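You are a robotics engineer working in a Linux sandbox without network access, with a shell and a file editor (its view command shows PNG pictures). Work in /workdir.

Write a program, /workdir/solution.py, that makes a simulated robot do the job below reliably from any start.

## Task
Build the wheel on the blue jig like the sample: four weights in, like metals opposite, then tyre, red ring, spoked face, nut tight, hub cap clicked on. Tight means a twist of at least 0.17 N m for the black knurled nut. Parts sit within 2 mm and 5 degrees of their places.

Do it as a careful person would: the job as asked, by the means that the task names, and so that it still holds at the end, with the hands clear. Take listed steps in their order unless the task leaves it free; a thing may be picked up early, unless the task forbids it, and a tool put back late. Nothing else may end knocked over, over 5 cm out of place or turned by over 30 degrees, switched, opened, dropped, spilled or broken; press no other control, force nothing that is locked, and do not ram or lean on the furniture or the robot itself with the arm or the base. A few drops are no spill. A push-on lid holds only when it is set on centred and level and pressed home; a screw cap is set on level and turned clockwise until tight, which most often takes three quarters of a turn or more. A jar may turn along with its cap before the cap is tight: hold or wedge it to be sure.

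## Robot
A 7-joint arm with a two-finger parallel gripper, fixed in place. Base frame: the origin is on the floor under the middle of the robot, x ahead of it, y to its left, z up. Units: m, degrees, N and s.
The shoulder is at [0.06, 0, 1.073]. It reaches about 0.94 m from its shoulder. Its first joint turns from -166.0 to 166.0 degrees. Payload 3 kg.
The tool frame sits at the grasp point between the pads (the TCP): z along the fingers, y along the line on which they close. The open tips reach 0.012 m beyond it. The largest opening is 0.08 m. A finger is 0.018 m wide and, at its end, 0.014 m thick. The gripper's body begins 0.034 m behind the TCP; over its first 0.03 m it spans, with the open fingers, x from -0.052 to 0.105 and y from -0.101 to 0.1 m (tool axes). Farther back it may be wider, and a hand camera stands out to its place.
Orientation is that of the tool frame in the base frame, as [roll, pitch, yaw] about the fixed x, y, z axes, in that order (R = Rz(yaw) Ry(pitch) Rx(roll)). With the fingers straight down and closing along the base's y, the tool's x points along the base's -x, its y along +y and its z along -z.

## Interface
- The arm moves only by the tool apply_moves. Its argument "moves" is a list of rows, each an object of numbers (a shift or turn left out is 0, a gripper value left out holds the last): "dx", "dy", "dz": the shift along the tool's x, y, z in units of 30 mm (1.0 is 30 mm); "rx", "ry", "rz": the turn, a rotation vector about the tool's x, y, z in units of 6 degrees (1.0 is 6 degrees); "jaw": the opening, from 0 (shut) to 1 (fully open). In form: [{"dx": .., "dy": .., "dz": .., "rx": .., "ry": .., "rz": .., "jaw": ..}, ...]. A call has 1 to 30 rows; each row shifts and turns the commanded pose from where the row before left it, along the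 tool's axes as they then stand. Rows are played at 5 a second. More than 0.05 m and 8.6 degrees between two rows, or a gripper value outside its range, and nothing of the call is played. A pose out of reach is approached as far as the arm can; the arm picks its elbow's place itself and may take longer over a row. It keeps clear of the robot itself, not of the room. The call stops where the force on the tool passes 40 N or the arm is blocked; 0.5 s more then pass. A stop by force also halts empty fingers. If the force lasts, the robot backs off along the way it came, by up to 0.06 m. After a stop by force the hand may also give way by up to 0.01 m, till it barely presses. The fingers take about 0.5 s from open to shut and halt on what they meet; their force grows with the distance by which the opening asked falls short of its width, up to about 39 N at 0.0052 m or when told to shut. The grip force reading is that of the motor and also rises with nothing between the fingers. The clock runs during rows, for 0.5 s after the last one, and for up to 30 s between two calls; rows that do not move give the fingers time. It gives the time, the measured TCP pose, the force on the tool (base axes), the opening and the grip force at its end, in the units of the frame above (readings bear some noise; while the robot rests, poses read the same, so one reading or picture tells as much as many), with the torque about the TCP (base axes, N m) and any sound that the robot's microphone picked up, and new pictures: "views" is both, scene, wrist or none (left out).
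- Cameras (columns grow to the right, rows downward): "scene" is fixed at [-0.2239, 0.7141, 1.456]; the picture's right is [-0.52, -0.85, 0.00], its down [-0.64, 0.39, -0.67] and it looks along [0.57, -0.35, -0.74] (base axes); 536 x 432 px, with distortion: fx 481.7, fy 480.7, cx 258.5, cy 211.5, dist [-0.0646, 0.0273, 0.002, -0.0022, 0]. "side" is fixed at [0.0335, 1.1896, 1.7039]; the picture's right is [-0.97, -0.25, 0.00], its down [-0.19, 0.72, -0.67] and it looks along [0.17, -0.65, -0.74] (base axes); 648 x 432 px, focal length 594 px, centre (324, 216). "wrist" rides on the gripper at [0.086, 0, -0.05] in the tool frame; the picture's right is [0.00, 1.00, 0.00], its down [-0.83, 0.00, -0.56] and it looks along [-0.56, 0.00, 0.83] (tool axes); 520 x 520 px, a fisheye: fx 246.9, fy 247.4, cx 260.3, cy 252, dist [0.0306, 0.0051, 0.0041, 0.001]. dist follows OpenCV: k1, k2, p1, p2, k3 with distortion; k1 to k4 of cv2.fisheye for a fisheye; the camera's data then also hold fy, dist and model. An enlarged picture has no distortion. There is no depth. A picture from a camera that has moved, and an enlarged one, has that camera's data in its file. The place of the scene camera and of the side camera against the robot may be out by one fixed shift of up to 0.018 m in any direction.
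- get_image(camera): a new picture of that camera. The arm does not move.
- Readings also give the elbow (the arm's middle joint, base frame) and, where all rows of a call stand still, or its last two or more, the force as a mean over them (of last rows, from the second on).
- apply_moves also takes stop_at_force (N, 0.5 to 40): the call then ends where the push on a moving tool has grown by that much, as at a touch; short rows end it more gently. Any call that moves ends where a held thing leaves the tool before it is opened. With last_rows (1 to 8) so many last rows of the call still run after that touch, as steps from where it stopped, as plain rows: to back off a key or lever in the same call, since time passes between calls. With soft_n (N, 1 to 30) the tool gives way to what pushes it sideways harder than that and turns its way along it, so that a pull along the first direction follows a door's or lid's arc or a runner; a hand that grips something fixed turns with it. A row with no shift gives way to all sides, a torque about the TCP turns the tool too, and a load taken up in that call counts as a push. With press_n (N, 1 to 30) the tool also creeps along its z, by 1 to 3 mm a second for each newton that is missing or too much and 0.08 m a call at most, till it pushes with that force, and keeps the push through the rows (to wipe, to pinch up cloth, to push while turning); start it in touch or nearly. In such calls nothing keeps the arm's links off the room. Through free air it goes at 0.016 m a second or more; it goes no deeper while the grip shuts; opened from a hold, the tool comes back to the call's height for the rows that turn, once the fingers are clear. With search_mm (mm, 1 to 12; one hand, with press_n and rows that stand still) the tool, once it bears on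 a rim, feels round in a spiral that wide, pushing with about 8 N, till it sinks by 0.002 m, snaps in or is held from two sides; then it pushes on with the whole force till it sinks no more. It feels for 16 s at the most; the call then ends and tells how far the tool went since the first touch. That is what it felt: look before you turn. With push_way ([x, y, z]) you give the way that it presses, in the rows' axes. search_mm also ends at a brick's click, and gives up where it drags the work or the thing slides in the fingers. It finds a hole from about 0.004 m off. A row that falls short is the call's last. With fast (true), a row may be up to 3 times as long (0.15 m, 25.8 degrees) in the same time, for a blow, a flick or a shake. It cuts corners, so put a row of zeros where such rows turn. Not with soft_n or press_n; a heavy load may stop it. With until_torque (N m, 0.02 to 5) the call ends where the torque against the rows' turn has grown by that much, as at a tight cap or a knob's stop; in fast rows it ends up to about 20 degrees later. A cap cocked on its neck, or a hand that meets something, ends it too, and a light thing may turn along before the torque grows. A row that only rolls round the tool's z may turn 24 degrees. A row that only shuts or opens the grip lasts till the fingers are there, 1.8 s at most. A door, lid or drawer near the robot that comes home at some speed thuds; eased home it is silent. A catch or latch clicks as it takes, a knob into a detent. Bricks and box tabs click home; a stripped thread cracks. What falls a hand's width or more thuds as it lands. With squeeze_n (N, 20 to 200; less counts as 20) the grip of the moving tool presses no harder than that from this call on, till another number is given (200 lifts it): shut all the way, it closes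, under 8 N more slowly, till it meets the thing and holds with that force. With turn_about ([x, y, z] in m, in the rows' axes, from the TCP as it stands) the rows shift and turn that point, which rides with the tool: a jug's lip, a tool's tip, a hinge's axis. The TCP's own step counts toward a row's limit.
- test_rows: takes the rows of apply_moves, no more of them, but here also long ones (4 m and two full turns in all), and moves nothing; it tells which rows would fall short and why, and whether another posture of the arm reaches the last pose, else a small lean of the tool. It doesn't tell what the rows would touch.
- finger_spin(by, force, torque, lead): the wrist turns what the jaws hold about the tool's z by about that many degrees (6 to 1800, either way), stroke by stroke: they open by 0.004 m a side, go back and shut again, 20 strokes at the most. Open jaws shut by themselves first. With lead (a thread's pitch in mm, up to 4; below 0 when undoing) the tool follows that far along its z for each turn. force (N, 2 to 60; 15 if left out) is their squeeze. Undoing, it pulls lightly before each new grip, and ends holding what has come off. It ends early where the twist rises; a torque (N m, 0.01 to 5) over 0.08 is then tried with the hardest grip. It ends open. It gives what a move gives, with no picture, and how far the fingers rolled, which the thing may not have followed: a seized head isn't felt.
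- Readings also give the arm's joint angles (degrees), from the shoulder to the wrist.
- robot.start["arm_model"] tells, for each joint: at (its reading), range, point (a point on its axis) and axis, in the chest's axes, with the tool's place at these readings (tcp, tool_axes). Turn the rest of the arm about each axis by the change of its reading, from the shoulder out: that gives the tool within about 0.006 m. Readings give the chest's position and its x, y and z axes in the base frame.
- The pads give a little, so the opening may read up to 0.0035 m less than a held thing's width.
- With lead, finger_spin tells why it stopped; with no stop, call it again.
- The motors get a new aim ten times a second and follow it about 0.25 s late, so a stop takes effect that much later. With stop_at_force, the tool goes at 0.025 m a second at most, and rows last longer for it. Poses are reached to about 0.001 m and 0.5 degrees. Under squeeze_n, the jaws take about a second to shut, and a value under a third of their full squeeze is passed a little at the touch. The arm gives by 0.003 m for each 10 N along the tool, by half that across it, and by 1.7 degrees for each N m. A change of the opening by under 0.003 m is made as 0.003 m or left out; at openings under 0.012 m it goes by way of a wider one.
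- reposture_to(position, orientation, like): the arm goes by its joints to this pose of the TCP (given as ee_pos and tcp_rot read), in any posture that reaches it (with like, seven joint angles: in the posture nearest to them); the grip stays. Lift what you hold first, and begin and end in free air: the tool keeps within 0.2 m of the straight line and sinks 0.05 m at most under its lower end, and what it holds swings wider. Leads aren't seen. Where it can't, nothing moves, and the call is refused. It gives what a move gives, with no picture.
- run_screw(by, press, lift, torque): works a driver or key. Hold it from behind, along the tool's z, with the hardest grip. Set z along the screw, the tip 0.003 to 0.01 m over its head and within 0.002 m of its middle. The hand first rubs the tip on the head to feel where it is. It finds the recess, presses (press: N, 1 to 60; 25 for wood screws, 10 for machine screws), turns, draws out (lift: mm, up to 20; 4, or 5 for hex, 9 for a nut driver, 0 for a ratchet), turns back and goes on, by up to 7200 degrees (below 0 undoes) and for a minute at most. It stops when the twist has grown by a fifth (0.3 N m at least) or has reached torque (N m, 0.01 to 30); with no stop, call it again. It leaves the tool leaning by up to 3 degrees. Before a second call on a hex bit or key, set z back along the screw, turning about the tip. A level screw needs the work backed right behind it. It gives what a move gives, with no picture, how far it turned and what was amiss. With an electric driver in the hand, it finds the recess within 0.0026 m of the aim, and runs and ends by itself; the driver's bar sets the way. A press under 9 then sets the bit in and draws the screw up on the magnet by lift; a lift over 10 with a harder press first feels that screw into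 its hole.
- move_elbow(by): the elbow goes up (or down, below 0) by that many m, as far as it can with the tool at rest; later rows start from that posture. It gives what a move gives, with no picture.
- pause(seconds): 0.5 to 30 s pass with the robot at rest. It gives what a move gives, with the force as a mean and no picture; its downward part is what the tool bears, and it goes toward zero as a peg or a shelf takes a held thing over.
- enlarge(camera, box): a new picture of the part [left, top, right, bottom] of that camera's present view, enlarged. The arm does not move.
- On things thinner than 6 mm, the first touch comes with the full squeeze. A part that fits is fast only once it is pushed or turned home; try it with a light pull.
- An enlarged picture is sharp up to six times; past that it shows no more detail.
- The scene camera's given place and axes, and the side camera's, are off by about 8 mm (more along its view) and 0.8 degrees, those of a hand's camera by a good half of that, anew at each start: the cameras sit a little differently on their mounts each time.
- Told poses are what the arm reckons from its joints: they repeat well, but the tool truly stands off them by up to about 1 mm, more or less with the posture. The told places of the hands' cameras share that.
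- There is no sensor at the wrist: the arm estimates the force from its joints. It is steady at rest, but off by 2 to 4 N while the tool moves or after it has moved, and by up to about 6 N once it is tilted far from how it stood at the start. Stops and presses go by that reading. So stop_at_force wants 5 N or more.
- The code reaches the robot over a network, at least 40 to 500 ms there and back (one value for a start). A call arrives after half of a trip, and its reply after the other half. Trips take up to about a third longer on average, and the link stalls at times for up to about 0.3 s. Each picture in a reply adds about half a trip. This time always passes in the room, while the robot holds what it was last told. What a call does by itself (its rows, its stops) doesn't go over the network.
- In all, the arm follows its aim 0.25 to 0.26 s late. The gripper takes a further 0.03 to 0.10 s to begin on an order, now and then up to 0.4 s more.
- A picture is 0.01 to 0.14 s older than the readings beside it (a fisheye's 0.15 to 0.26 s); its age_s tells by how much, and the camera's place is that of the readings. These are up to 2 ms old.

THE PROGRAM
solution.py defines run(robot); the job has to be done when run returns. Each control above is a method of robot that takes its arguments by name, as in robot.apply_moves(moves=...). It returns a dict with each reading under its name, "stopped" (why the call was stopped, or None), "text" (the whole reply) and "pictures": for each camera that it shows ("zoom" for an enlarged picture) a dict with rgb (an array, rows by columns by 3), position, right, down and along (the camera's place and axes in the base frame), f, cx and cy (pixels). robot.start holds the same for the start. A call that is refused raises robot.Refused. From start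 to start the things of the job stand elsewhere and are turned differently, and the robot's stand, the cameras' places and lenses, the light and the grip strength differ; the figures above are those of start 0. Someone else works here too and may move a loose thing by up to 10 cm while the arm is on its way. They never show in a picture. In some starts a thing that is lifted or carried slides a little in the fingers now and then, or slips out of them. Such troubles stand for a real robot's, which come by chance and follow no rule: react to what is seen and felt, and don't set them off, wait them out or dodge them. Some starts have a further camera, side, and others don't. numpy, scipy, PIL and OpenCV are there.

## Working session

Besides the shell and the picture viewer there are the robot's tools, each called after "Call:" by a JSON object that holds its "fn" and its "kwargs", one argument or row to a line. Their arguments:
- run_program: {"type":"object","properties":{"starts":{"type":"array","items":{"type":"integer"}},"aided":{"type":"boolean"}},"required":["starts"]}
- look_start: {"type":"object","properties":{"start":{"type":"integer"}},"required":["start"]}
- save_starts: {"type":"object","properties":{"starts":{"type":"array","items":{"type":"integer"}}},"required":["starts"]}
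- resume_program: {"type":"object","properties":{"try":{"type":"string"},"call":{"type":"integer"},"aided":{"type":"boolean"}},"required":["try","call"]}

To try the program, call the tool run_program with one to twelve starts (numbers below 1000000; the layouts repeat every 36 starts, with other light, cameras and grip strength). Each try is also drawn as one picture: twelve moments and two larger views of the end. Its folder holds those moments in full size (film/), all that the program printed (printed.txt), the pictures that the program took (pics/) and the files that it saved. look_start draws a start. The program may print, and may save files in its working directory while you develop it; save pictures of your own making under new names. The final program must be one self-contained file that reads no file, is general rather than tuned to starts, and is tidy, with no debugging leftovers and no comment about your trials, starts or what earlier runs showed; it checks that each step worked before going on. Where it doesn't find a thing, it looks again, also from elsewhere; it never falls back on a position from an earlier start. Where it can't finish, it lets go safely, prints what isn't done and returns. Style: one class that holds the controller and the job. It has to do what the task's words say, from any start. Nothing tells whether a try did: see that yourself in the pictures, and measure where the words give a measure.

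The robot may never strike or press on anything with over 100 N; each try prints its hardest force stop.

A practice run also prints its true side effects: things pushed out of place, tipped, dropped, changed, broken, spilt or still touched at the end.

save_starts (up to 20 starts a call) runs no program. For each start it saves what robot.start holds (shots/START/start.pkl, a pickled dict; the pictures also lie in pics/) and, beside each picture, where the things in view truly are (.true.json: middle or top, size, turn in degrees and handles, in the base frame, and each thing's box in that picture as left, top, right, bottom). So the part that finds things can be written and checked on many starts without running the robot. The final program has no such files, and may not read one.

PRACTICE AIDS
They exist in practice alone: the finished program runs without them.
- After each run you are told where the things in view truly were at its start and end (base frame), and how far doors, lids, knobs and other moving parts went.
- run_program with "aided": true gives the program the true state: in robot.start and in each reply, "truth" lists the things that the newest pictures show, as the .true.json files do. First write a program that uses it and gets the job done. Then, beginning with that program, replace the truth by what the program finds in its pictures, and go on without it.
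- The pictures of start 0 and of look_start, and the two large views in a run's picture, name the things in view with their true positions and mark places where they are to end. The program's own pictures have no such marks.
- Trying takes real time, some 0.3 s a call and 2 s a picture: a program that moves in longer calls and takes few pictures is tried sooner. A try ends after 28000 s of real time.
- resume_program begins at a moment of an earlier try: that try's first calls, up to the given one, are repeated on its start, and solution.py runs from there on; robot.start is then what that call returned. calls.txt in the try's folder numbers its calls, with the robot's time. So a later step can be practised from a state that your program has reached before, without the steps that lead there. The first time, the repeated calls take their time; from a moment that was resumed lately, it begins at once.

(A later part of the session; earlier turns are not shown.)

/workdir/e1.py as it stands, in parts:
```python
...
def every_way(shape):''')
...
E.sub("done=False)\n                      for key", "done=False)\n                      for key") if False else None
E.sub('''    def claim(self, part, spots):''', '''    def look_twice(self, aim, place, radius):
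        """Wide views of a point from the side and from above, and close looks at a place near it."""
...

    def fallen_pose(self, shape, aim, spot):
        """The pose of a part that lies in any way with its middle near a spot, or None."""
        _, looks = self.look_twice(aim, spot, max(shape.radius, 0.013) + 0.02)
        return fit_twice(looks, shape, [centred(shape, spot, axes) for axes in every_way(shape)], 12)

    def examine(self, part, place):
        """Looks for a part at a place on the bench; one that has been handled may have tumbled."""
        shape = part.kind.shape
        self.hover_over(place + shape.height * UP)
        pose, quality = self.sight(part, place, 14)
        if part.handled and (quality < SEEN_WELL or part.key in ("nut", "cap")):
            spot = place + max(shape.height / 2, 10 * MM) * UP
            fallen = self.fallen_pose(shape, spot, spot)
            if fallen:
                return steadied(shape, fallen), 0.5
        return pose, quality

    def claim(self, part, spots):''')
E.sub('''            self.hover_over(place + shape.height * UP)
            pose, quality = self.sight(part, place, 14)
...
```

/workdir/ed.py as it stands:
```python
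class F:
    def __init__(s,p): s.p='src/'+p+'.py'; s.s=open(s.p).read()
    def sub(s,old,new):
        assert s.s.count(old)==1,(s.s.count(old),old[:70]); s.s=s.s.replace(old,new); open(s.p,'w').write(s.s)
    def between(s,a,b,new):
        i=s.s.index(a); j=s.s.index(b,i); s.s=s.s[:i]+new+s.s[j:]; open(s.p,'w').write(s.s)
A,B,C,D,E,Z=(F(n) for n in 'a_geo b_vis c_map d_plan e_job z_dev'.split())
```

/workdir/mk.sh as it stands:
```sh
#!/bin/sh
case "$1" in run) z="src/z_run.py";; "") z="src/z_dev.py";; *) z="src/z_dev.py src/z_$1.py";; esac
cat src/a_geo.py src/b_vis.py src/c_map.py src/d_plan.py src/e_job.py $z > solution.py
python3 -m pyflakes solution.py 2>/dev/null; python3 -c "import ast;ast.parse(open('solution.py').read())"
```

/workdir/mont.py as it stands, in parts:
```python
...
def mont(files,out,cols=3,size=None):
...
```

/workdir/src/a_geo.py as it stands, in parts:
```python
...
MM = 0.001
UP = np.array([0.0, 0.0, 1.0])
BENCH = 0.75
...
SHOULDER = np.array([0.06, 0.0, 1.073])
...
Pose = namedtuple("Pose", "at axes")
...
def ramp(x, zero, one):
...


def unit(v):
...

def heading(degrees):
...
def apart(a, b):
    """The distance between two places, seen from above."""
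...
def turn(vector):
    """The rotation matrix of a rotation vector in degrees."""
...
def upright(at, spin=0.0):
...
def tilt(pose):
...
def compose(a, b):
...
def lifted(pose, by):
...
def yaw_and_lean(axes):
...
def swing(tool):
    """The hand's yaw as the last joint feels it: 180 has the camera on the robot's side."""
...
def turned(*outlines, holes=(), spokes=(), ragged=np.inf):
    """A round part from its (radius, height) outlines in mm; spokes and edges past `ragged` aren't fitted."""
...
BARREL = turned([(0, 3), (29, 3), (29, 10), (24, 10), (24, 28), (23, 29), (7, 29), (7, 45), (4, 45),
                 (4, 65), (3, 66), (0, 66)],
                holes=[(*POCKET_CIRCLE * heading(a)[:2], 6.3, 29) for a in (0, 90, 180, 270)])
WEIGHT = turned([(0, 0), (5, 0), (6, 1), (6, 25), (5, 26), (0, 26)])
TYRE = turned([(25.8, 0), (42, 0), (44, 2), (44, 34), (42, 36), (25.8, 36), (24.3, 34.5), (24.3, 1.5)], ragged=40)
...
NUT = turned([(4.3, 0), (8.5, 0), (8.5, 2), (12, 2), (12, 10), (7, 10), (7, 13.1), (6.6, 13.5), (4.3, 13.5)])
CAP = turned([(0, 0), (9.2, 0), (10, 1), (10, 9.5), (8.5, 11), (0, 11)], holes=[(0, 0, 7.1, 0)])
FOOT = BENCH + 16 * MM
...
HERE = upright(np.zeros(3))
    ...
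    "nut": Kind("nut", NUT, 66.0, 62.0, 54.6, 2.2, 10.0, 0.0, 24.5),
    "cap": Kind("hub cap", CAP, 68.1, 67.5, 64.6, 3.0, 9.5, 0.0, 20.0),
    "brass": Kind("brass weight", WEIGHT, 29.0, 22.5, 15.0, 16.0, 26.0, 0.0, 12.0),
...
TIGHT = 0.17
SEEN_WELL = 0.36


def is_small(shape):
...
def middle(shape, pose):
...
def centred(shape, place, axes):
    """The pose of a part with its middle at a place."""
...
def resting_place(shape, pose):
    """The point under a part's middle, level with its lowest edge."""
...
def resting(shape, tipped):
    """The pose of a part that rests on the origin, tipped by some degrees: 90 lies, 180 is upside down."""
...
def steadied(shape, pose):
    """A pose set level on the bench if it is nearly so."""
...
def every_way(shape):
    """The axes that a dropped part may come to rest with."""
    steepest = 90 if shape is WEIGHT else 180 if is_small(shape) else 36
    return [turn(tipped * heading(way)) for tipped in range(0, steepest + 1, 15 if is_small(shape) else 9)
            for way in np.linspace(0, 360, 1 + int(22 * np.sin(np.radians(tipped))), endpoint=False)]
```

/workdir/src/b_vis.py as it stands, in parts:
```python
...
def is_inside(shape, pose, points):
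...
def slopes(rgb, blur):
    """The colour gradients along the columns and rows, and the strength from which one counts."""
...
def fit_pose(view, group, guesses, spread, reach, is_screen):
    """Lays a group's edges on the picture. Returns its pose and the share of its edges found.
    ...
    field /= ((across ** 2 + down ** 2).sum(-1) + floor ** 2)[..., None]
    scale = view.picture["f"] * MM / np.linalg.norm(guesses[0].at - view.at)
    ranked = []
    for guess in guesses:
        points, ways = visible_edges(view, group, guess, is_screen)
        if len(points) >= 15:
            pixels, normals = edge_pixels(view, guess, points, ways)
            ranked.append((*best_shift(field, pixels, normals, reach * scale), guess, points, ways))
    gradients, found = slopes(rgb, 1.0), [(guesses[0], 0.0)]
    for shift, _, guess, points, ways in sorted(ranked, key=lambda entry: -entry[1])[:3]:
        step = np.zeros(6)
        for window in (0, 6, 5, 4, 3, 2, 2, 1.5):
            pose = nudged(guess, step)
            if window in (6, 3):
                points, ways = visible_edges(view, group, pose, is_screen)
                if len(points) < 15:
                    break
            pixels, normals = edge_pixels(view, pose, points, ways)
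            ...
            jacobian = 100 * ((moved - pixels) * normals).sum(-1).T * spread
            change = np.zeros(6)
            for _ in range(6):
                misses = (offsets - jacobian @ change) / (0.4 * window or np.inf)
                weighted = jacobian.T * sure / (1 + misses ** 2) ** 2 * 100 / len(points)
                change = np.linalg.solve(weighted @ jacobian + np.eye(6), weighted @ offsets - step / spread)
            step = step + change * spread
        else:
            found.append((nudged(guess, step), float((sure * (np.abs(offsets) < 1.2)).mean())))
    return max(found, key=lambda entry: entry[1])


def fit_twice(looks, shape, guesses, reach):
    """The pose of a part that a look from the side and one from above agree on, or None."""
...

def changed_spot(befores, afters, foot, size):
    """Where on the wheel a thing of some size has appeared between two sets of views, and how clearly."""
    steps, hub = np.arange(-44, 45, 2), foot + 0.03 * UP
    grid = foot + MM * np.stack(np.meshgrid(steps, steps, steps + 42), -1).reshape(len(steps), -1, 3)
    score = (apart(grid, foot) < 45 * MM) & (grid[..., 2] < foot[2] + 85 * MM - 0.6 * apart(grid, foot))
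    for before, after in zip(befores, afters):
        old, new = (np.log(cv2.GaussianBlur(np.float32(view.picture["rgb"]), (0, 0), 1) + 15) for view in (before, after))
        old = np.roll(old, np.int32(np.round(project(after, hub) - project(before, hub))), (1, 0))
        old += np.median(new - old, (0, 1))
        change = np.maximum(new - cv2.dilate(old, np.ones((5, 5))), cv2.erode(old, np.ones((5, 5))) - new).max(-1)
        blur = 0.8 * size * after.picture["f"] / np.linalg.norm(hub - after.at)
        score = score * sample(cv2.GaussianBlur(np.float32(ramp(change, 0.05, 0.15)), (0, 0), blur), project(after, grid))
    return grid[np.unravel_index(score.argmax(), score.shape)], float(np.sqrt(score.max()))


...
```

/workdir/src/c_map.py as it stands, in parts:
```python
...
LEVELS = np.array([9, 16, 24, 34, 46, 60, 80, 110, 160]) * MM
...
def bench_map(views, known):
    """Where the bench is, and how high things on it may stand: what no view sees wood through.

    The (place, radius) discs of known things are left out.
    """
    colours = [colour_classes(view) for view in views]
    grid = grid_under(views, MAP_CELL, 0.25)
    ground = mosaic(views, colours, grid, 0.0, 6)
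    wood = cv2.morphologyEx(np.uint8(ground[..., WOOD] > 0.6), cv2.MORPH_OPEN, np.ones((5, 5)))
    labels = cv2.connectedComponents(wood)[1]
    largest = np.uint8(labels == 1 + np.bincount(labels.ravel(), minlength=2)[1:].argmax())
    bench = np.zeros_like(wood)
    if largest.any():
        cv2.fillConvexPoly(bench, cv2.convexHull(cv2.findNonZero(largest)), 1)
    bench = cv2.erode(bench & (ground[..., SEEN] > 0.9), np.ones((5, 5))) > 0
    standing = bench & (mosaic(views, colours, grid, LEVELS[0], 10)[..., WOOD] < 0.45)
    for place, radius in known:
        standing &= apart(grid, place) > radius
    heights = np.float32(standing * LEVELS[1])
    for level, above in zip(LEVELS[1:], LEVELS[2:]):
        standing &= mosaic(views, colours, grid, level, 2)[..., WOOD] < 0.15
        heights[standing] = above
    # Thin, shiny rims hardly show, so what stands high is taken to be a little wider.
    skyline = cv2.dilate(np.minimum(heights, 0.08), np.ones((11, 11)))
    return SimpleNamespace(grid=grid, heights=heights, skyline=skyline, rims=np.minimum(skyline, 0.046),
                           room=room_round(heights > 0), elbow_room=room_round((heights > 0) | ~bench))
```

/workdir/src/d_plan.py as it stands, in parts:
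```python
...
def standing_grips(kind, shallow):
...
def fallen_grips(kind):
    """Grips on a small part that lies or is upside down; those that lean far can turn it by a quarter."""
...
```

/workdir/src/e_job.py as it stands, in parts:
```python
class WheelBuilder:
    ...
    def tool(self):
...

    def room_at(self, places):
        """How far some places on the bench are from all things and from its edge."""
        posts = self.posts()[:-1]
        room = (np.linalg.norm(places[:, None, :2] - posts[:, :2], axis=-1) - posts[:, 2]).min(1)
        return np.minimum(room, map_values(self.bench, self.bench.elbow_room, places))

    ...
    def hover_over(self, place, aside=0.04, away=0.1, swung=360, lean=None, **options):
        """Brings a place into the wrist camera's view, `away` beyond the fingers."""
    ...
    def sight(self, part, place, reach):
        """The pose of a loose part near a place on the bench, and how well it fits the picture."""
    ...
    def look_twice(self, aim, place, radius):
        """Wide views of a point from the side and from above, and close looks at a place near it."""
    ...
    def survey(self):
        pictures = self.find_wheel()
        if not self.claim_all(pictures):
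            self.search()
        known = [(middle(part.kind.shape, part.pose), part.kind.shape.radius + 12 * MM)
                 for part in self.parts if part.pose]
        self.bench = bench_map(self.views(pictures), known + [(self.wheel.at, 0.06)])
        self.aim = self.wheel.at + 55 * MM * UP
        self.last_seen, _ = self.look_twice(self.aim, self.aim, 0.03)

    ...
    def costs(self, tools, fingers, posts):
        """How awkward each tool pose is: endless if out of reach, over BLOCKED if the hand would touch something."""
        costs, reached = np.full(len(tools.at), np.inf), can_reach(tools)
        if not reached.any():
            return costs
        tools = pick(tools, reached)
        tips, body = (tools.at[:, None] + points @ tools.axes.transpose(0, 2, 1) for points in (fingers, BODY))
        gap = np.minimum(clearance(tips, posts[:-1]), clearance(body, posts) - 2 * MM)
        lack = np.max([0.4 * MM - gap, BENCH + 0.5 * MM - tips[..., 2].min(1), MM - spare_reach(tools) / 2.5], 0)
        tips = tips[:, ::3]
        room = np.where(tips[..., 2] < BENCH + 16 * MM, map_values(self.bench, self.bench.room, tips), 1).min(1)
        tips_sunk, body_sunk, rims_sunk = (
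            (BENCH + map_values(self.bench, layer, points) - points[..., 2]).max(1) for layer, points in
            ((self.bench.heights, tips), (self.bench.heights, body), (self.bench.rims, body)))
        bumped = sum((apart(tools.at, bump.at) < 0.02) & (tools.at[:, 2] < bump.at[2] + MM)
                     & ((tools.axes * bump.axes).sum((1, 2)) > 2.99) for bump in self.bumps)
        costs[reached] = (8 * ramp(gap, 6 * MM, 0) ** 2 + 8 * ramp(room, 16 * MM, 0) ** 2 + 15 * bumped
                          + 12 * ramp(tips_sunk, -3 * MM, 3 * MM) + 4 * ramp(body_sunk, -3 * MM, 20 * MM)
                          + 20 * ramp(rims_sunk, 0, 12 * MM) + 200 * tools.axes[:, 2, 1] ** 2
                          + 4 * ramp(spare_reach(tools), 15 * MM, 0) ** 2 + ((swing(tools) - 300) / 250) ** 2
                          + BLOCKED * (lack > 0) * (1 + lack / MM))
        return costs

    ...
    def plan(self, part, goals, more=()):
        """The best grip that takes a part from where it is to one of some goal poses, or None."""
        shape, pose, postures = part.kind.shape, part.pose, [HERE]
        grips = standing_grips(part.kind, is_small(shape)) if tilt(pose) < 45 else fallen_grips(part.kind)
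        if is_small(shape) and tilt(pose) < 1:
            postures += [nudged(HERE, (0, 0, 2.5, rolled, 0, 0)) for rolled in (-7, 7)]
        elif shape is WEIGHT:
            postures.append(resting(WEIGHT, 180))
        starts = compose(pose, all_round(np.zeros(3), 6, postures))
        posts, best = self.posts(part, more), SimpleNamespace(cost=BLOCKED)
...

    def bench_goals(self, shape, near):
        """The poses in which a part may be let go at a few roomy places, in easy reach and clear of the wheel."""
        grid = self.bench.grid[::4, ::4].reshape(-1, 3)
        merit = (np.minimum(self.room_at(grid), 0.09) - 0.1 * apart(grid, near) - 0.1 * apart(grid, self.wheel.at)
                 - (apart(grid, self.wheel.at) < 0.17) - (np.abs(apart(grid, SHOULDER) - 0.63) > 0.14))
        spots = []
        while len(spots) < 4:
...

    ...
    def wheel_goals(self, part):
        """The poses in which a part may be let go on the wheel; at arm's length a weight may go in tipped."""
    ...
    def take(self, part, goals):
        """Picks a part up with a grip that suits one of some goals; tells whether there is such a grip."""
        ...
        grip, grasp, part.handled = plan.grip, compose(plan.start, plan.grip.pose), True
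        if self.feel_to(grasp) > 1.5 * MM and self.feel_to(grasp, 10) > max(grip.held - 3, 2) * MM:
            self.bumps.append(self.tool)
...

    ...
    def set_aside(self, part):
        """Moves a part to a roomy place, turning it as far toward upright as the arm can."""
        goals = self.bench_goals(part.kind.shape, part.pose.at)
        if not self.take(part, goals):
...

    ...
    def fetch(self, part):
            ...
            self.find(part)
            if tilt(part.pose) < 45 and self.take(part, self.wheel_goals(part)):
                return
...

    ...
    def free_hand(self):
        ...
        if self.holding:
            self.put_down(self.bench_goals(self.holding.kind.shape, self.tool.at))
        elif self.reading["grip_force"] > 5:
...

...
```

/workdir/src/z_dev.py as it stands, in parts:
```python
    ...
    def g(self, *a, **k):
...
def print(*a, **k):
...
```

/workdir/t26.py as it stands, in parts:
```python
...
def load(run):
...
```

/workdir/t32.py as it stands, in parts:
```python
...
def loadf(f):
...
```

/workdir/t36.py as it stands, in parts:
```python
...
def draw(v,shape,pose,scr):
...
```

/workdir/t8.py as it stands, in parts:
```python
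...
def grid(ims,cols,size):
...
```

View /workdir/tmp/m.png

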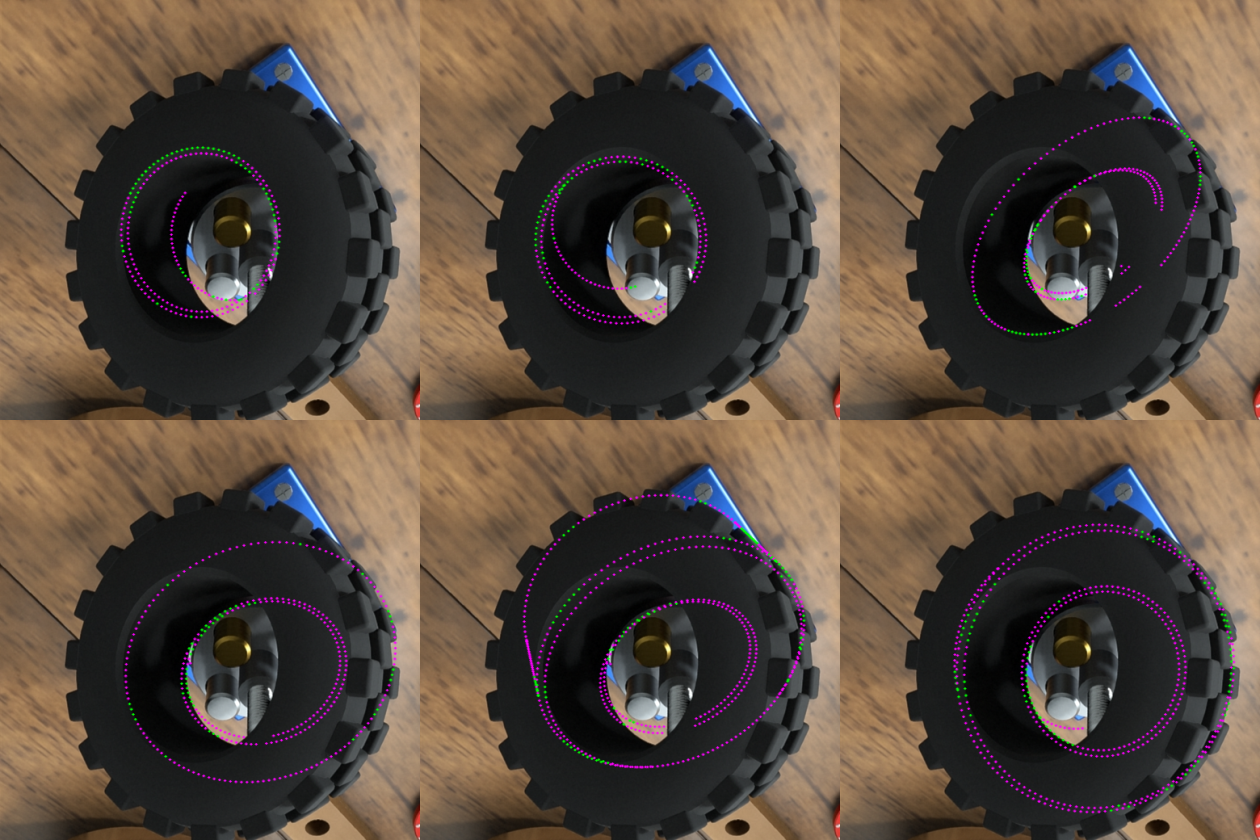

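```bash
cd /workdir && cat > e2.py <<'E'
from ed import *
B.sub("key=lambda entry: -entry[1])[:3]:", "key=lambda entry: -entry[1])[:3 + len(guesses) // 30]:")
E
python3 e2.py; cat > t37.py <<'E'
exec(open('t36.py').read().rsplit('\nif __name__')[0])
b=load('027_start118'); ims=[]
d,v,scr0=loadf('runs/027_start118/f071.pkl'); bar=(BARREL,b.wheel); scr=lambda p: scr0(p)|is_inside(*bar,p)
for reach in (12,20):
    t=time.time(); p,q=fit_pose(v,[(TYRE,HERE)],[lifted(Pose(*g),z*TYRE.radius) for g in d['guesses'] for z in (0,0.2,0.4)],d['spread'],reach,scr)
    print(reach,round(q,2),np.round((middle(TYRE,p)-b.wheel.at)/MM,1),round(tilt(p)),round(time.time()-t,1)); ims.append(draw(v,TYRE,p,scr))
C2=turned([(7.8,0),(10,0),(10,9.5),(8.5,11),(0,11),(0,5),(7.1,5),(7.1,0.7)])
for f in ('f120','f124'):
  d,v,scr=loadf(f'runs/027_start116/{f}.pkl')
  for sh in (CAP,C2):
    for sel in (lambda g: tilt(g)<90, lambda g: tilt(g)>90, lambda g: True):
        t=time.time(); p,q=fit_pose(v,[(sh,HERE)],[Pose(*g) for g in d['guesses'] if sel(Pose(*g))],d['spread'],12,scr)
        print(f,round(q,2),np.round((middle(sh,p))/MM,1),round(tilt(p)),round(time.time()-t,1))
        if tilt(p)>90 and sel(HERE)==False: ims.append(draw(v,sh,p,scr)[120:400,120:400])
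mont(ims,'tmp/m.png',3,420)
E
python3 t37.py
```

```text
12 0.31 [15.7  4.1 46.1] 40 1.0
20 0.31 [15.7  4.1 46.1] 40 1.9
f120 0.66 [291.8 671.1 756.9] 1 2.1
f120 0.47 [291.6 671.2 755.8] 176 1.9
f120 0.66 [291.8 671.1 756.9] 1 4.2
f120 0.58 [291.3 671.3 756.2] 0 2.0
f120 0.59 [293.1 670.6 757.4] 180 2.3
f120 0.59 [293.1 670.6 757.4] 180 4.7
f124 0.67 [291.9 671.  756.9] 1 2.2
f124 0.48 [291.8 671.1 755.9] 176 2.2
f124 0.67 [291.9 671.  756.9] 1 4.6
f124 0.61 [291.5 671.2 756.3] 0 2.0
f124 0.57 [293.3 670.5 757.5] 180 2.4
f124 0.61 [291.5 671.2 756.3] 0 4.9
```

View /workdir/tmp/m.png

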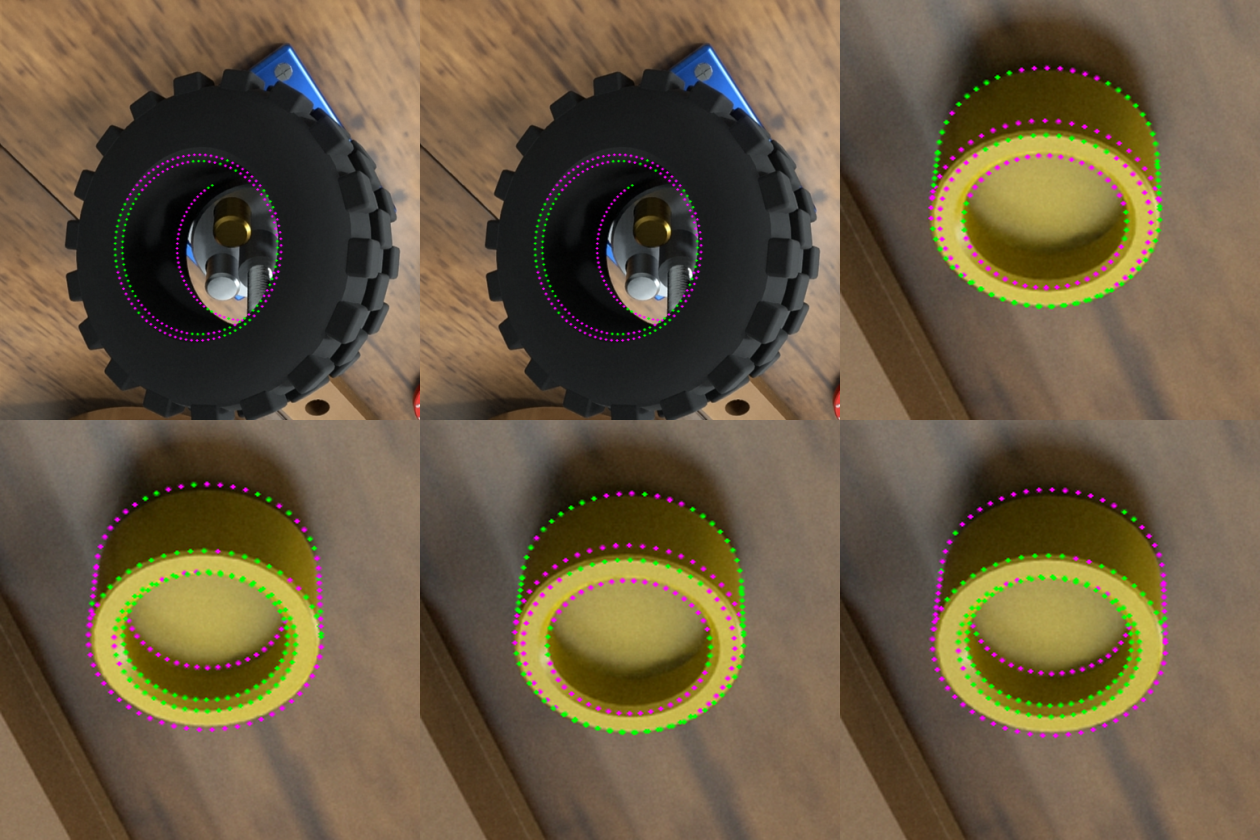

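```bash
cd /workdir && cat > t38.py <<'E'
exec(open('t36.py').read().rsplit('\nif __name__')[0])
b=load('027_start118'); ims=[]
d,v,scr0=loadf('runs/027_start118/f071.pkl'); bar=(BARREL,b.wheel); scr=lambda p: scr0(p)|is_inside(*bar,p)
p,q=fit_pose(v,[(TYRE,HERE)],[lifted(Pose(*g),z*TYRE.radius) for g in d['guesses'] for z in (0,0.2,0.4)],d['spread'],12,scr)
for i in range(3):
    gs=[centred(TYRE,middle(TYRE,p)+z*MM*UP,p.axes@turn(a)) for z in (-4,0,4) for a in [(0,0,0)]+[6*heading(w) for w in range(0,360,45)]]
    p,q=fit_pose(v,[(TYRE,HERE)],gs,d['spread'],5,scr); print(round(q,2),np.round((middle(TYRE,p)-b.wheel.at)/MM,1),round(tilt(p)))
ims.append(draw(v,TYRE,p,scr))
F=[loadf(f'runs/027_start116/{f}.pkl') for f in ('f120','f124','f121','f125')]
res=[]
for c,rb,cb,dd in product((0.3,0.6),(7,7.2,7.4),(0.5,0.8),(5,5.5,6,6.5,7)):
    sh=turned([(rb+cb,0),(10-c,0),(10,c),(10,9.5),(8.5,11),(0,11),(0,dd),(rb,dd),(rb,cb)])
    qs=[fit_pose(v,[(sh,HERE)],[centred(sh,np.array([0.2914,0.6718,0.7555]),turn((180,0,0)))],(3,3,2,3,3,0),3,scr)[1] for d,v,scr in F]
    res.append((round(np.mean(qs),2),np.round(qs,2),c,rb,cb,dd))
for r in sorted(res,key=lambda r:-r[0])[:6]: print(r)
_,_,c,rb,cb,dd=max(res,key=lambda r:r[0]); sh=turned([(rb+cb,0),(10-c,0),(10,c),(10,9.5),(8.5,11),(0,11),(0,dd),(rb,dd),(rb,cb)])
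for d,v,scr in F[::2]:
    p,q=fit_pose(v,[(sh,HERE)],[centred(sh,np.array([0.2914,0.6718,0.7555]),turn((180,0,0)))],(3,3,2,3,3,0),3,scr); ims.append(draw(v,sh,p,scr)[120:400,120:400])
    print('upright',fit_pose(v,[(sh,HERE)],[centred(sh,np.array([0.2914,0.6718,0.7555]),np.eye(3))],(3,3,2,3,3,0),3,scr)[1])
mont(ims,'tmp/m.png',3,420)
E
python3 t38.py
```

```text
0.53 [17.9  0.6 51.4] 46
0.65 [18.3 -0.2 52.9] 45
0.65 [18.3 -0.2 52.8] 45
(np.float64(0.7), array([0.76, 0.76, 0.63, 0.63]), 0.3, 7.2, 0.8, 6)
(np.float64(0.7), array([0.78, 0.77, 0.63, 0.62]), 0.3, 7.2, 0.8, 6.5)
(np.float64(0.68), array([0.74, 0.73, 0.63, 0.63]), 0.3, 7.2, 0.8, 5)
(np.float64(0.68), array([0.74, 0.73, 0.63, 0.63]), 0.3, 7.2, 0.8, 5.5)
(np.float64(0.68), array([0.74, 0.73, 0.64, 0.63]), 0.3, 7.2, 0.8, 7)
(np.float64(0.65), array([0.71, 0.7 , 0.57, 0.61]), 0.3, 7.4, 0.5, 6.5)
upright 0.7385023361907589
upright 0.5463680042030079
```

View /workdir/tmp/m.png

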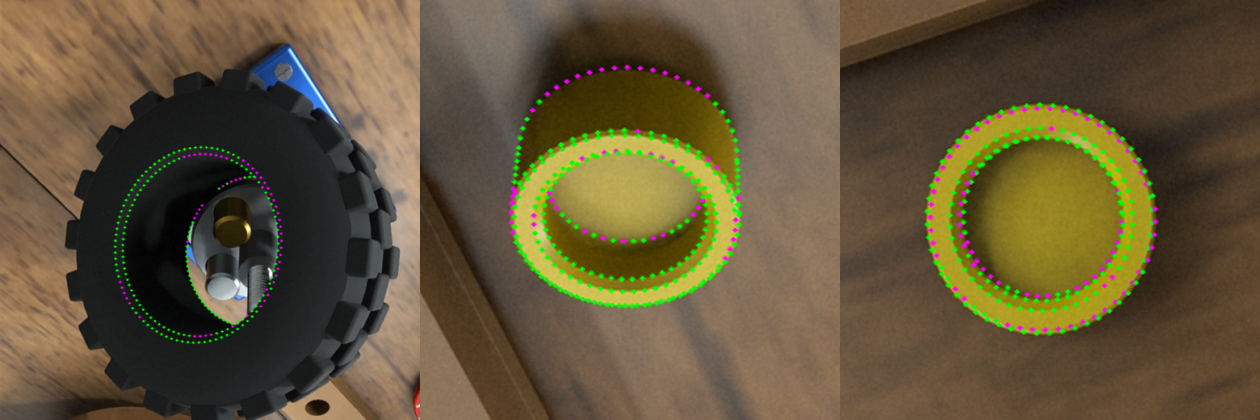

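```bash
cd /workdir && cat > e3.py <<'E'
from ed import *
A.sub("CAP = turned([(0, 0), (9.2, 0), (10, 1), (10, 9.5), (8.5, 11), (0, 11)], holes=[(0, 0, 7.1, 0)])",
      "CAP = turned([(8, 0), (9.7, 0), (10, 0.3), (10, 9.5), (8.5, 11), (0, 11), (0, 6.3), (7.2, 6.3), (7.2, 0.8)])")
A.sub("180 if is_small(shape) else 36", "180 if is_small(shape) else 54")
A.s += '''

def variations(shape, pose):
    """Poses a little higher, lower and tipped round a pose."""
    return [centred(shape, middle(shape, pose) + z * MM * UP, pose.axes @ turn(tipped))
            for z in (0, -4, 4) for tipped in (np.zeros(3), *6 * heading(np.arange(0, 360, 45)))]
'''
A.sub("def variations(", "def variations(")
B.sub("gradients, found = slopes(rgb, 1.0), [(guesses[0], 0.0)]", "gradients, found = slopes(rgb, 1.0), [(guesses[0], 0.0, 0)]")
B.sub('''.mean())))
    return max(found, key=lambda entry: entry[1])
''', '''.mean()), len(points)))
    return max(found, key=lambda entry: entry[1] * np.sqrt(entry[2]))[:2]
''')
B.sub('''def changed_spot(''', '''def fit_fallen(looks, shape, spot):
    """The pose of a part that lies in any way with its middle near a spot, or None."""
    view, is_screen = looks[0]
    guesses = [centred(shape, spot + rise * UP, axes)
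               for rise in np.arange(0, 0.45 * shape.radius, 8 * MM) for axes in every_way(shape)]
    for _ in range(2):
        guesses = variations(shape, fit_pose(view, [(shape, HERE)], guesses, (3, 3, 2, 3, 3, 0), 12, is_screen)[0])
    return fit_twice(looks, shape, guesses, 12)


def changed_spot(''')
E.between('''    def fallen_pose(''', '''    def claim(self''', '''    def fallen_pose(self, shape, aim, spot):
        return fit_fallen(self.look_twice(aim, spot, max(shape.radius, 0.013) + 0.02)[1], shape, spot)

    def examine(self, part, place):
        """Looks for a part at a place, from high up first; one that was handled near there may have tumbled."""
        shape = part.kind.shape
        for aside, away, lean in ((-0.02, 0.23, 15), (0.04, 0.1, None)):
            self.hover_over(place + shape.height * UP, aside, away, lean=lean)
            pose, quality = self.sight(part, place, 14)
            if quality < 0.25:
                break
        if part.handled and apart(place, part.seen_at) < 0.2 and (quality < SEEN_WELL or part.key in ("nut", "cap")):
            spot = place + max(shape.height / 2, 10 * MM) * UP
            fallen = self.fallen_pose(shape, spot, spot)
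            if fallen:
                return steadied(shape, fallen), 0.5
        return pose, quality

''')
E.sub('''        bumped = sum((apart(tools.at, bump.at) < 0.02) & (tools.at[:, 2] < bump.at[2] + MM)
                     & ((tools.axes * bump.axes).sum((1, 2)) > 2.99) for bump in self.bumps)
        costs[reached] = (8 * ramp(gap, 6 * MM, 0) ** 2 + 8 * ramp(room, 16 * MM, 0) ** 2 + 15 * bumped
''', '''        bumped = sum((apart(tools.at, bump.at) < 0.02) * (tools.at[:, 2] < bump.at[2] + MM)
                     * (ramp((tools.axes * bump.axes).sum((1, 2)), 2.9, 3)
                        + ramp(np.abs(tools.axes[..., 1] @ bump.axes[:, 1]), 0.5, 1)) for bump in self.bumps)
        costs[reached] = (8 * ramp(gap, 6 * MM, 0) ** 2 + 12 * ramp(room, 16 * MM, 6 * MM) + 15 * bumped
''')
E.sub("max(grip.held - 3, 2) * MM", "np.clip(grip.held - 3, 2, 4) * MM")
E.sub('''        grips = standing_grips(part.kind, is_small(shape)) if tilt(pose) < 45 else fallen_grips(part.kind)
''', '''        grips = standing_grips(part.kind, is_small(shape)) if tilt(pose) < STEEPEST else []
        if is_small(shape) and tilt(pose) > 25:
            grips += fallen_grips(part.kind)
''')
E.sub("if tilt(part.pose) < 45 and self.take(", "if tilt(part.pose) < STEEPEST and self.take(")
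A.sub("SEEN_WELL = 0.36\n", "SEEN_WELL = 0.36\nSTEEPEST = 65\n")
E.sub('''    def room_at(self, places):
        """How far some places on the bench are from all things and from its edge."""
        posts = self.posts()[:-1]''', '''    def room_at(self, places, but=None):
        """How far some places on the bench are from all things and from its edge."""
        posts = self.posts(but)[:-1]''')
E.sub('''    def bench_goals(self, shape, near):''', '''    def bench_goals(self, part, near):''')
E.sub('''        grid = self.bench.grid[::4, ::4].reshape(-1, 3)
        merit = (np.minimum(self.room_at(grid), 0.09) - 0.1 * apart(grid, near) - 0.1 * apart(grid, self.wheel.at)
                 - (apart(grid, self.wheel.at) < 0.17) - (np.abs(apart(grid, SHOULDER) - 0.63) > 0.14))
''', '''        shape, grid = part.kind.shape, self.bench.grid[::4, ::4].reshape(-1, 3)
        merit = (np.minimum(self.room_at(grid, part), 0.09) - 0.1 * apart(grid, near) - 0.1 * apart(grid, self.wheel.at)
                 - (np.abs(apart(grid, self.wheel.at) - 0.3) > 0.13) - (np.abs(apart(grid, SHOULDER) - 0.63) > 0.14))
''')
E.sub("goals = self.bench_goals(part.kind.shape, part.pose.at)", "goals = self.bench_goals(part, part.pose.at)")
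E.sub("self.bench_goals(self.holding.kind.shape, self.tool.at)", "self.bench_goals(self.holding, self.tool.at)")
E.sub('''        known = [(middle(part.kind.shape, part.pose), part.kind.shape.radius + 12 * MM)''', '''        known = [(resting_place(part.kind.shape, part.pose), part.kind.shape.radius + 12 * MM)''')
C.sub('''    The (place, radius) discs of known things are left out.
''', '''    Known things, given by their undersides and radii, are left out, but not what they stand on.
''')
C.sub('''        heights[standing] = above
''', '''        heights[standing] = above
    for place, _ in known:
        heights[apart(grid, place) < 7 * MM] = LEVELS[1] * (place[2] > BENCH + 2 * MM)
''')
E
python3 e3.py && cat > t39.py <<'E'
exec(open('t36.py').read().rsplit('\nif __name__')[0])
def pl(b,part):
    t=time.time(); p=b.plan(part,b.wheel_goals(part))
    if not p: print('none'); p=b.plan(part,b.bench_goals(part,part.pose.at))
    if p:
        a=compose(p.start,p.grip.pose); g=compose(p.goal,p.grip.pose)
        print(f'cost {p.cost:.0f} w {p.grip.width:.0f} held {p.grip.held:.1f} lean {yaw_and_lean(a.axes)[1]:.0f}>{yaw_and_lean(g.axes)[1]:.0f} roll {np.degrees(a.axes[2,1]):.0f} sw {swing(a):.0f}>{swing(g):.0f} tilt {tilt(p.start):.0f}>{tilt(p.goal):.0f}',round(time.time()-t,1)); return a
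if __name__=='__main__':
    b=load('027_start117'); d,v,s=loadf('runs/027_start117/f018.pkl'); b.parts[0].pose=Pose(*d['pose']); pl(b,b.parts[0])
    b=load('027_start118'); d,v,scr0=loadf('runs/027_start118/f071.pkl'); scr=lambda p: scr0(p)|is_inside(BARREL,b.wheel,p)
    spot=middle(TYRE,Pose(*d['guesses'][0])); t=time.time(); fit_twice=lambda looks,shape,g,r: fit_pose(v,[(shape,HERE)],g,(3,3,2,3,3,0),r,scr)
    p,q=fit_fallen([(v,scr)],TYRE,spot); print(q,tilt(p),time.time()-t)
    for part in b.parts[:4]: part.pose=compose(b.wheel,part.seat); b.stack.append((WEIGHT,part.seat))
    b.parts[4].pose=p; pl(b,b.parts[4])
    for f in ('f120','f124'):
        d,v,scr=loadf(f'runs/027_start116/{f}.pkl'); t=time.time(); p,q=fit_fallen([(v,scr)],CAP,middle(CAP,Pose(*d['guesses'][0]))); print(q,tilt(p),time.time()-t)
    for f in ('f046','f052'):
        d,v,scr=loadf(f'runs/024_start113/{f}.pkl'); p,q=fit_fallen([(v,scr)],CAP,middle(CAP,Pose(*d['guesses'][0]))); print(q,tilt(p),tilt(Pose(*d['pose'])))
    b=load('027_start116')
    for part in b.parts[:8]: part.pose=compose(b.wheel,part.seat); b.stack.append((part.kind.shape,part.seat))
    cap=b.parts[8]; cap.pose=compose(upright([0.2914,0.6718,BENCH]),resting(CAP,180))
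    for i in range(3):
        a=pl(b,cap); b.bumps.append(lifted(a,0.01))
    for run in ('024_start113','021_start62','021_start41','021_start63'):
        for f in sorted(glob.glob(f'runs/{run}/f[0-9]*.pkl')):
            d,v,scr=loadf(f)
            if len(d['group'])==1 and abs(d['group'][0][0]-CAP.height)<1e-6 and d['q']>0.25 and len(d['guesses'])<40:
                p,q=fit_pose(v,[(CAP,HERE)],[Pose(*g) for g in d['guesses']],d['spread'],d['reach'],scr); print(f"{d['q']:.2f}>{q:.2f}",np.round((p.at-d['pose'][0])/MM,1),end='; ')
E
python3 t39.py
```

```text
cost 65 w 12 held 9.4 lean -35>10 roll 0 sw 259>298 tilt 45>0 0.7
0.412573687077608 45.5795523203835 3.1710400581359863
none
cost 68 w 25 held 9.7 lean -18>28 roll -0 sw 308>303 tilt 46>0 0.3
0.807439056033488 179.46580995033392 8.062100410461426
0.8143049114650331 179.35658418025835 8.432680130004883
0.8803241123751439 0.9614597536174608 0.20331067718343626
0.8642602989260253 89.2076377381763 90.04394300650834
none
cost 103 w 20 held 5.7 lean -33>49 roll -0 sw 169>300 tilt 180>98 0.3
none
cost 112 w 20 held 6.5 lean 17>17 roll 0 sw 247>300 tilt 180>180 0.3
none
cost 121 w 20 held 5.7 lean -33>49 roll 0 sw 151>300 tilt 180>98 0.3
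0.90>0.90 [ 0.   0.1 -0.1]; 0.86>0.80 [-0.2  0.1 -0.2]; 0.72>0.65 [-2.1  0.1 -1.2]; 0.69>0.67 [-2.   0.  -1.1]; 0.90>0.90 [0. 0. 0.]; 0.89>0.89 [0. 0. 0.]; 0.91>0.91 [-0. -0. -0.]; 0.85>0.85 [-0. -0.  0.]; 0.84>0.84 [0. 0. 0.]; 0.55>0.66 [ 0.1  0.1 -2.4]; 0.82>0.82 [-0. -0. -0.]; 0.85>0.82 [-0.1 -0.  -0.2]; 0.77>0.77 [-0.5 -0.5 -0.7]; 0.79>0.79 [0. 0. 0.]; 0.88>0.88 [-0.8  1.3 -1.2]; 0.85>0.85 [ 0.   0.1 -0.1]; 0.87>0.87 [-0.  -0.1 -0.1]; 
```

```bash
cd /workdir && cat > t40.py <<'E'
exec(open('t36.py').read().rsplit('\nif __name__')[0])
OLD=turned([(0, 0), (9.2, 0), (10, 1), (10, 9.5), (8.5, 11), (0, 11)]); ims=[]
for run in ('024_start113','021_start62','021_start41','021_start63','027_start116'):
    for f in sorted(glob.glob(f'runs/{run}/f[0-9]*.pkl')):
        d,v,scr=loadf(f)
        if len(d['group'])==1 and abs(d['group'][0][0]-CAP.height)<1e-6 and d['q']>0.25 and len(d['guesses'])<40:
            G=[Pose(*g) for g in d['guesses']]; R=[fit_pose(v,[(sh,HERE)],G,d['spread'],d['reach'],scr) for sh in (OLD,CAP)]
            if np.linalg.norm(R[0][0].at-R[1][0].at)>0.6*MM:
                print(f[-17:],len(G),*[f'{q:.2f} {np.round((p.at-G[0].at)/MM,1)} t{tilt(p):.0f}' for p,q in R]); ims+= [draw(v,sh,p,scr)[110:410,110:410] for sh,(p,q) in zip((OLD,CAP),R)]
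mont(ims[:8],'tmp/m.png',4,330)
E
python3 t40.py
```

```text
start113/f043.pkl 15 0.72 [-0.2 -0.8 -0.1] t0 0.65 [-2.3 -0.7 -1.3] t1
start113/f044.pkl 15 0.69 [ 0.2  0.3 -0.4] t0 0.67 [-1.9  0.3 -1.6] t1
start113/f053.pkl 1 0.55 [0.2 0.1 0.2] t90 0.66 [ 0.3  0.2 -2.2] t90
_start62/f058.pkl 10 0.77 [-0.   1.1  0.3] t0 0.77 [-0.5  0.6 -0.4] t1
_start62/f061.pkl 4 0.88 [ 1.6 -1.1  0.1] t0 0.88 [ 0.7  0.1 -1.1] t1
start116/f116.pkl 15 0.55 [-1.  -0.9 -0.6] t0 0.67 [-2.8 -0.9 -1.6] t1
start116/f122.pkl 2 0.67 [-0.1 -0.1  1. ] t0 0.72 [-0.7  0.4  0.3] t1
start116/f126.pkl 2 0.66 [ 0.3 -0.1  1.2] t0 0.61 [-0.   0.2  0.8] t0
start116/f130.pkl 2 0.70 [ 1.1 -0.8  1.1] t0 0.63 [ 0.6 -0.2 -0.2] t1
start116/f134.pkl 2 0.70 [0.3 0.2 1.4] t0 0.65 [ 0.6 -0.2  0.9] t0
start116/f138.pkl 2 0.68 [0.1 0.1 1.3] t0 0.68 [-0.2 -0.1  0.8] t1
```

View /workdir/tmp/m.png

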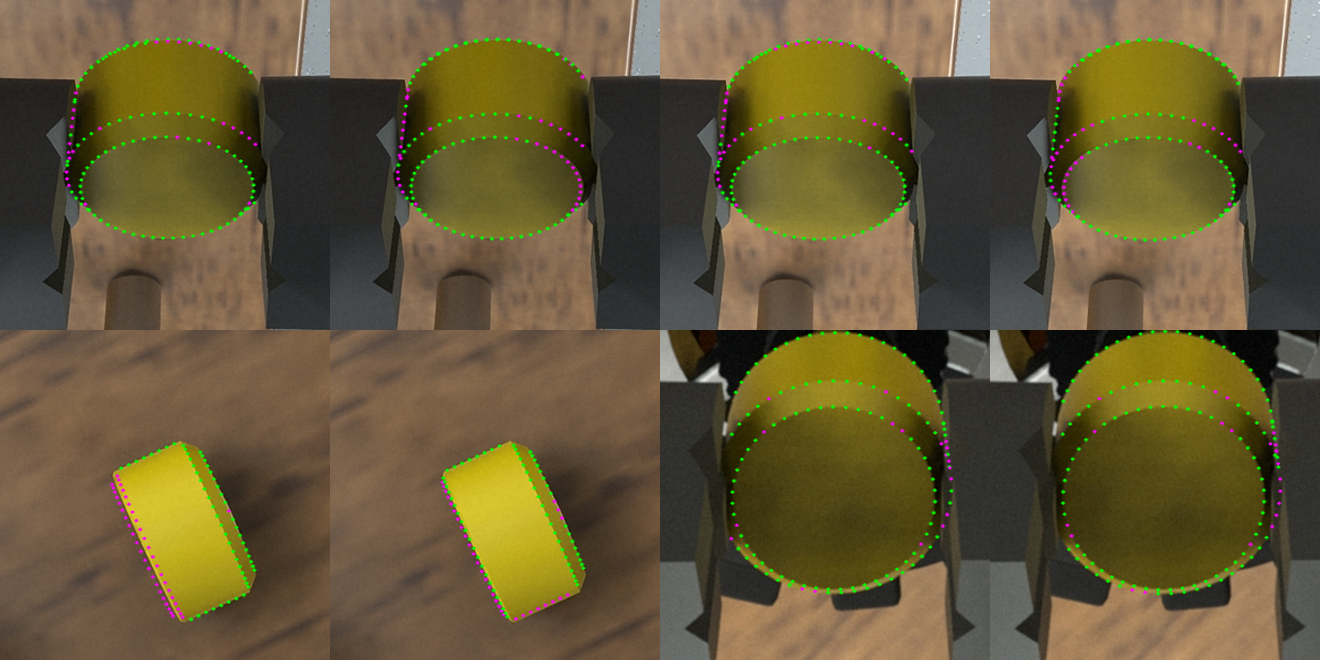

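```bash
cd /workdir && cat > t41.py <<'E'
exec(open('t36.py').read().rsplit('\nif __name__')[0])
F=[loadf(f'runs/{f}.pkl') for f in ('024_start113/f043','024_start113/f044','027_start116/f116','021_start62/f058','021_start62/f059','024_start113/f052','024_start113/f053','024_start113/f046','024_start113/f042')]
for h,ch in product((10,10.3,10.5,10.8),(1.5,)):
    sh=turned([(8, 0), (9.7, 0), (10, 0.3), (10, h-ch), (10-ch, h), (0, h), (0, 6.3), (7.2, 6.3), (7.2, 0.8)]); out=[]
    for d,v,scr in F:
        G=[Pose(*g) for g in d['guesses']] if len(d['guesses'])<40 else [Pose(*d['pose'])]
        p,q=fit_pose(v,[(sh,HERE)],G,d['spread'],d['reach'],scr)
        out.append(f"{q:.2f}/{(p.at-G[0].at)@unit(G[0].at-v.at)/MM:+.1f}")
    print(h,ch,*out)
E
python3 t41.py; grep -h -o '"name": "yellow hub cap"[^}]*' shots/0/pics/000_scene.true.json; python3 -c "
import json
d=json.load(open('/workdir/shots/0/pics/000_scene.true.json'))
print([ (t['centre'],t['size']) for t in (d['things'] if isinstance(d,dict) else d) if 'cap' in t['name']])"
```

```text
10 1.5 0.63/-2.6 0.63/-2.6 0.54/-2.5 0.72/-1.5 0.13/-0.6 0.64/-0.6 0.72/-8.2 0.70/-0.6 0.70/-0.6
10.3 1.5 0.74/-1.0 0.73/-1.2 0.62/-0.6 0.77/-1.3 0.13/+0.3 0.83/-1.0 0.71/-3.8 0.85/-0.6 0.81/-0.6
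10.5 1.5 0.75/+0.1 0.73/-0.1 0.69/+0.6 0.77/-0.8 0.12/+0.3 0.89/-0.6 0.79/-0.5 0.88/-0.2 0.89/-0.3
10.8 1.5 0.73/+1.6 0.73/+1.5 0.72/+2.2 0.78/-0.1 0.13/+0.3 0.89/+0.9 0.76/-0.4 0.89/+0.6 0.90/+0.3
"name": "yellow hub cap", "centre": [0.43, 0.441, 0.755], "size": [0.02, 0.02, 0.011], "yaw": -138.0, "tilt": 0, "foot_top_z": [0.75, 0.761], "box": [199, 177, 209, 187]
[([0.43, 0.441, 0.755], [0.02, 0.02, 0.011])]
```

```bash
cd /workdir && grep -h -i "cap" runs/021_start62/log.txt runs/021_start41/log.txt runs/021_start63/log.txt | tail -8 | cut -c1-150; cat > e4.py <<'E'
from ed import *
A.sub("(10, 9.5), (8.5, 11), (0, 11), (0, 6.3)", "(10, 9), (8.5, 10.5), (0, 10.5), (0, 6.3)")
A.sub('CAP, 68.1, 67.5, 64.6, 3.0, 9.5,', 'CAP, 68.1, 67.5, 64.8, 3.0, 9.0,')
E
python3 e4.py; sh mk.sh drop
```

```text
   sight cap  8 -> [208.4 644.3 750. ]
573s c345 > insert cap
MISS cap [ 0.7 -0.3 -1. ] 0.2
   sight cap  14 -> [440.9 686.5 750. ]
   plan cap [[395.9 770.2 833.4]
PRINT Not done: steel weight, tyre, red ring, spoked face, nut, hub cap
   sight cap  14 -> [373.5 541.2 750. ]
PRINT Not done: tyre, red ring, spoked face, nut, hub cap
```

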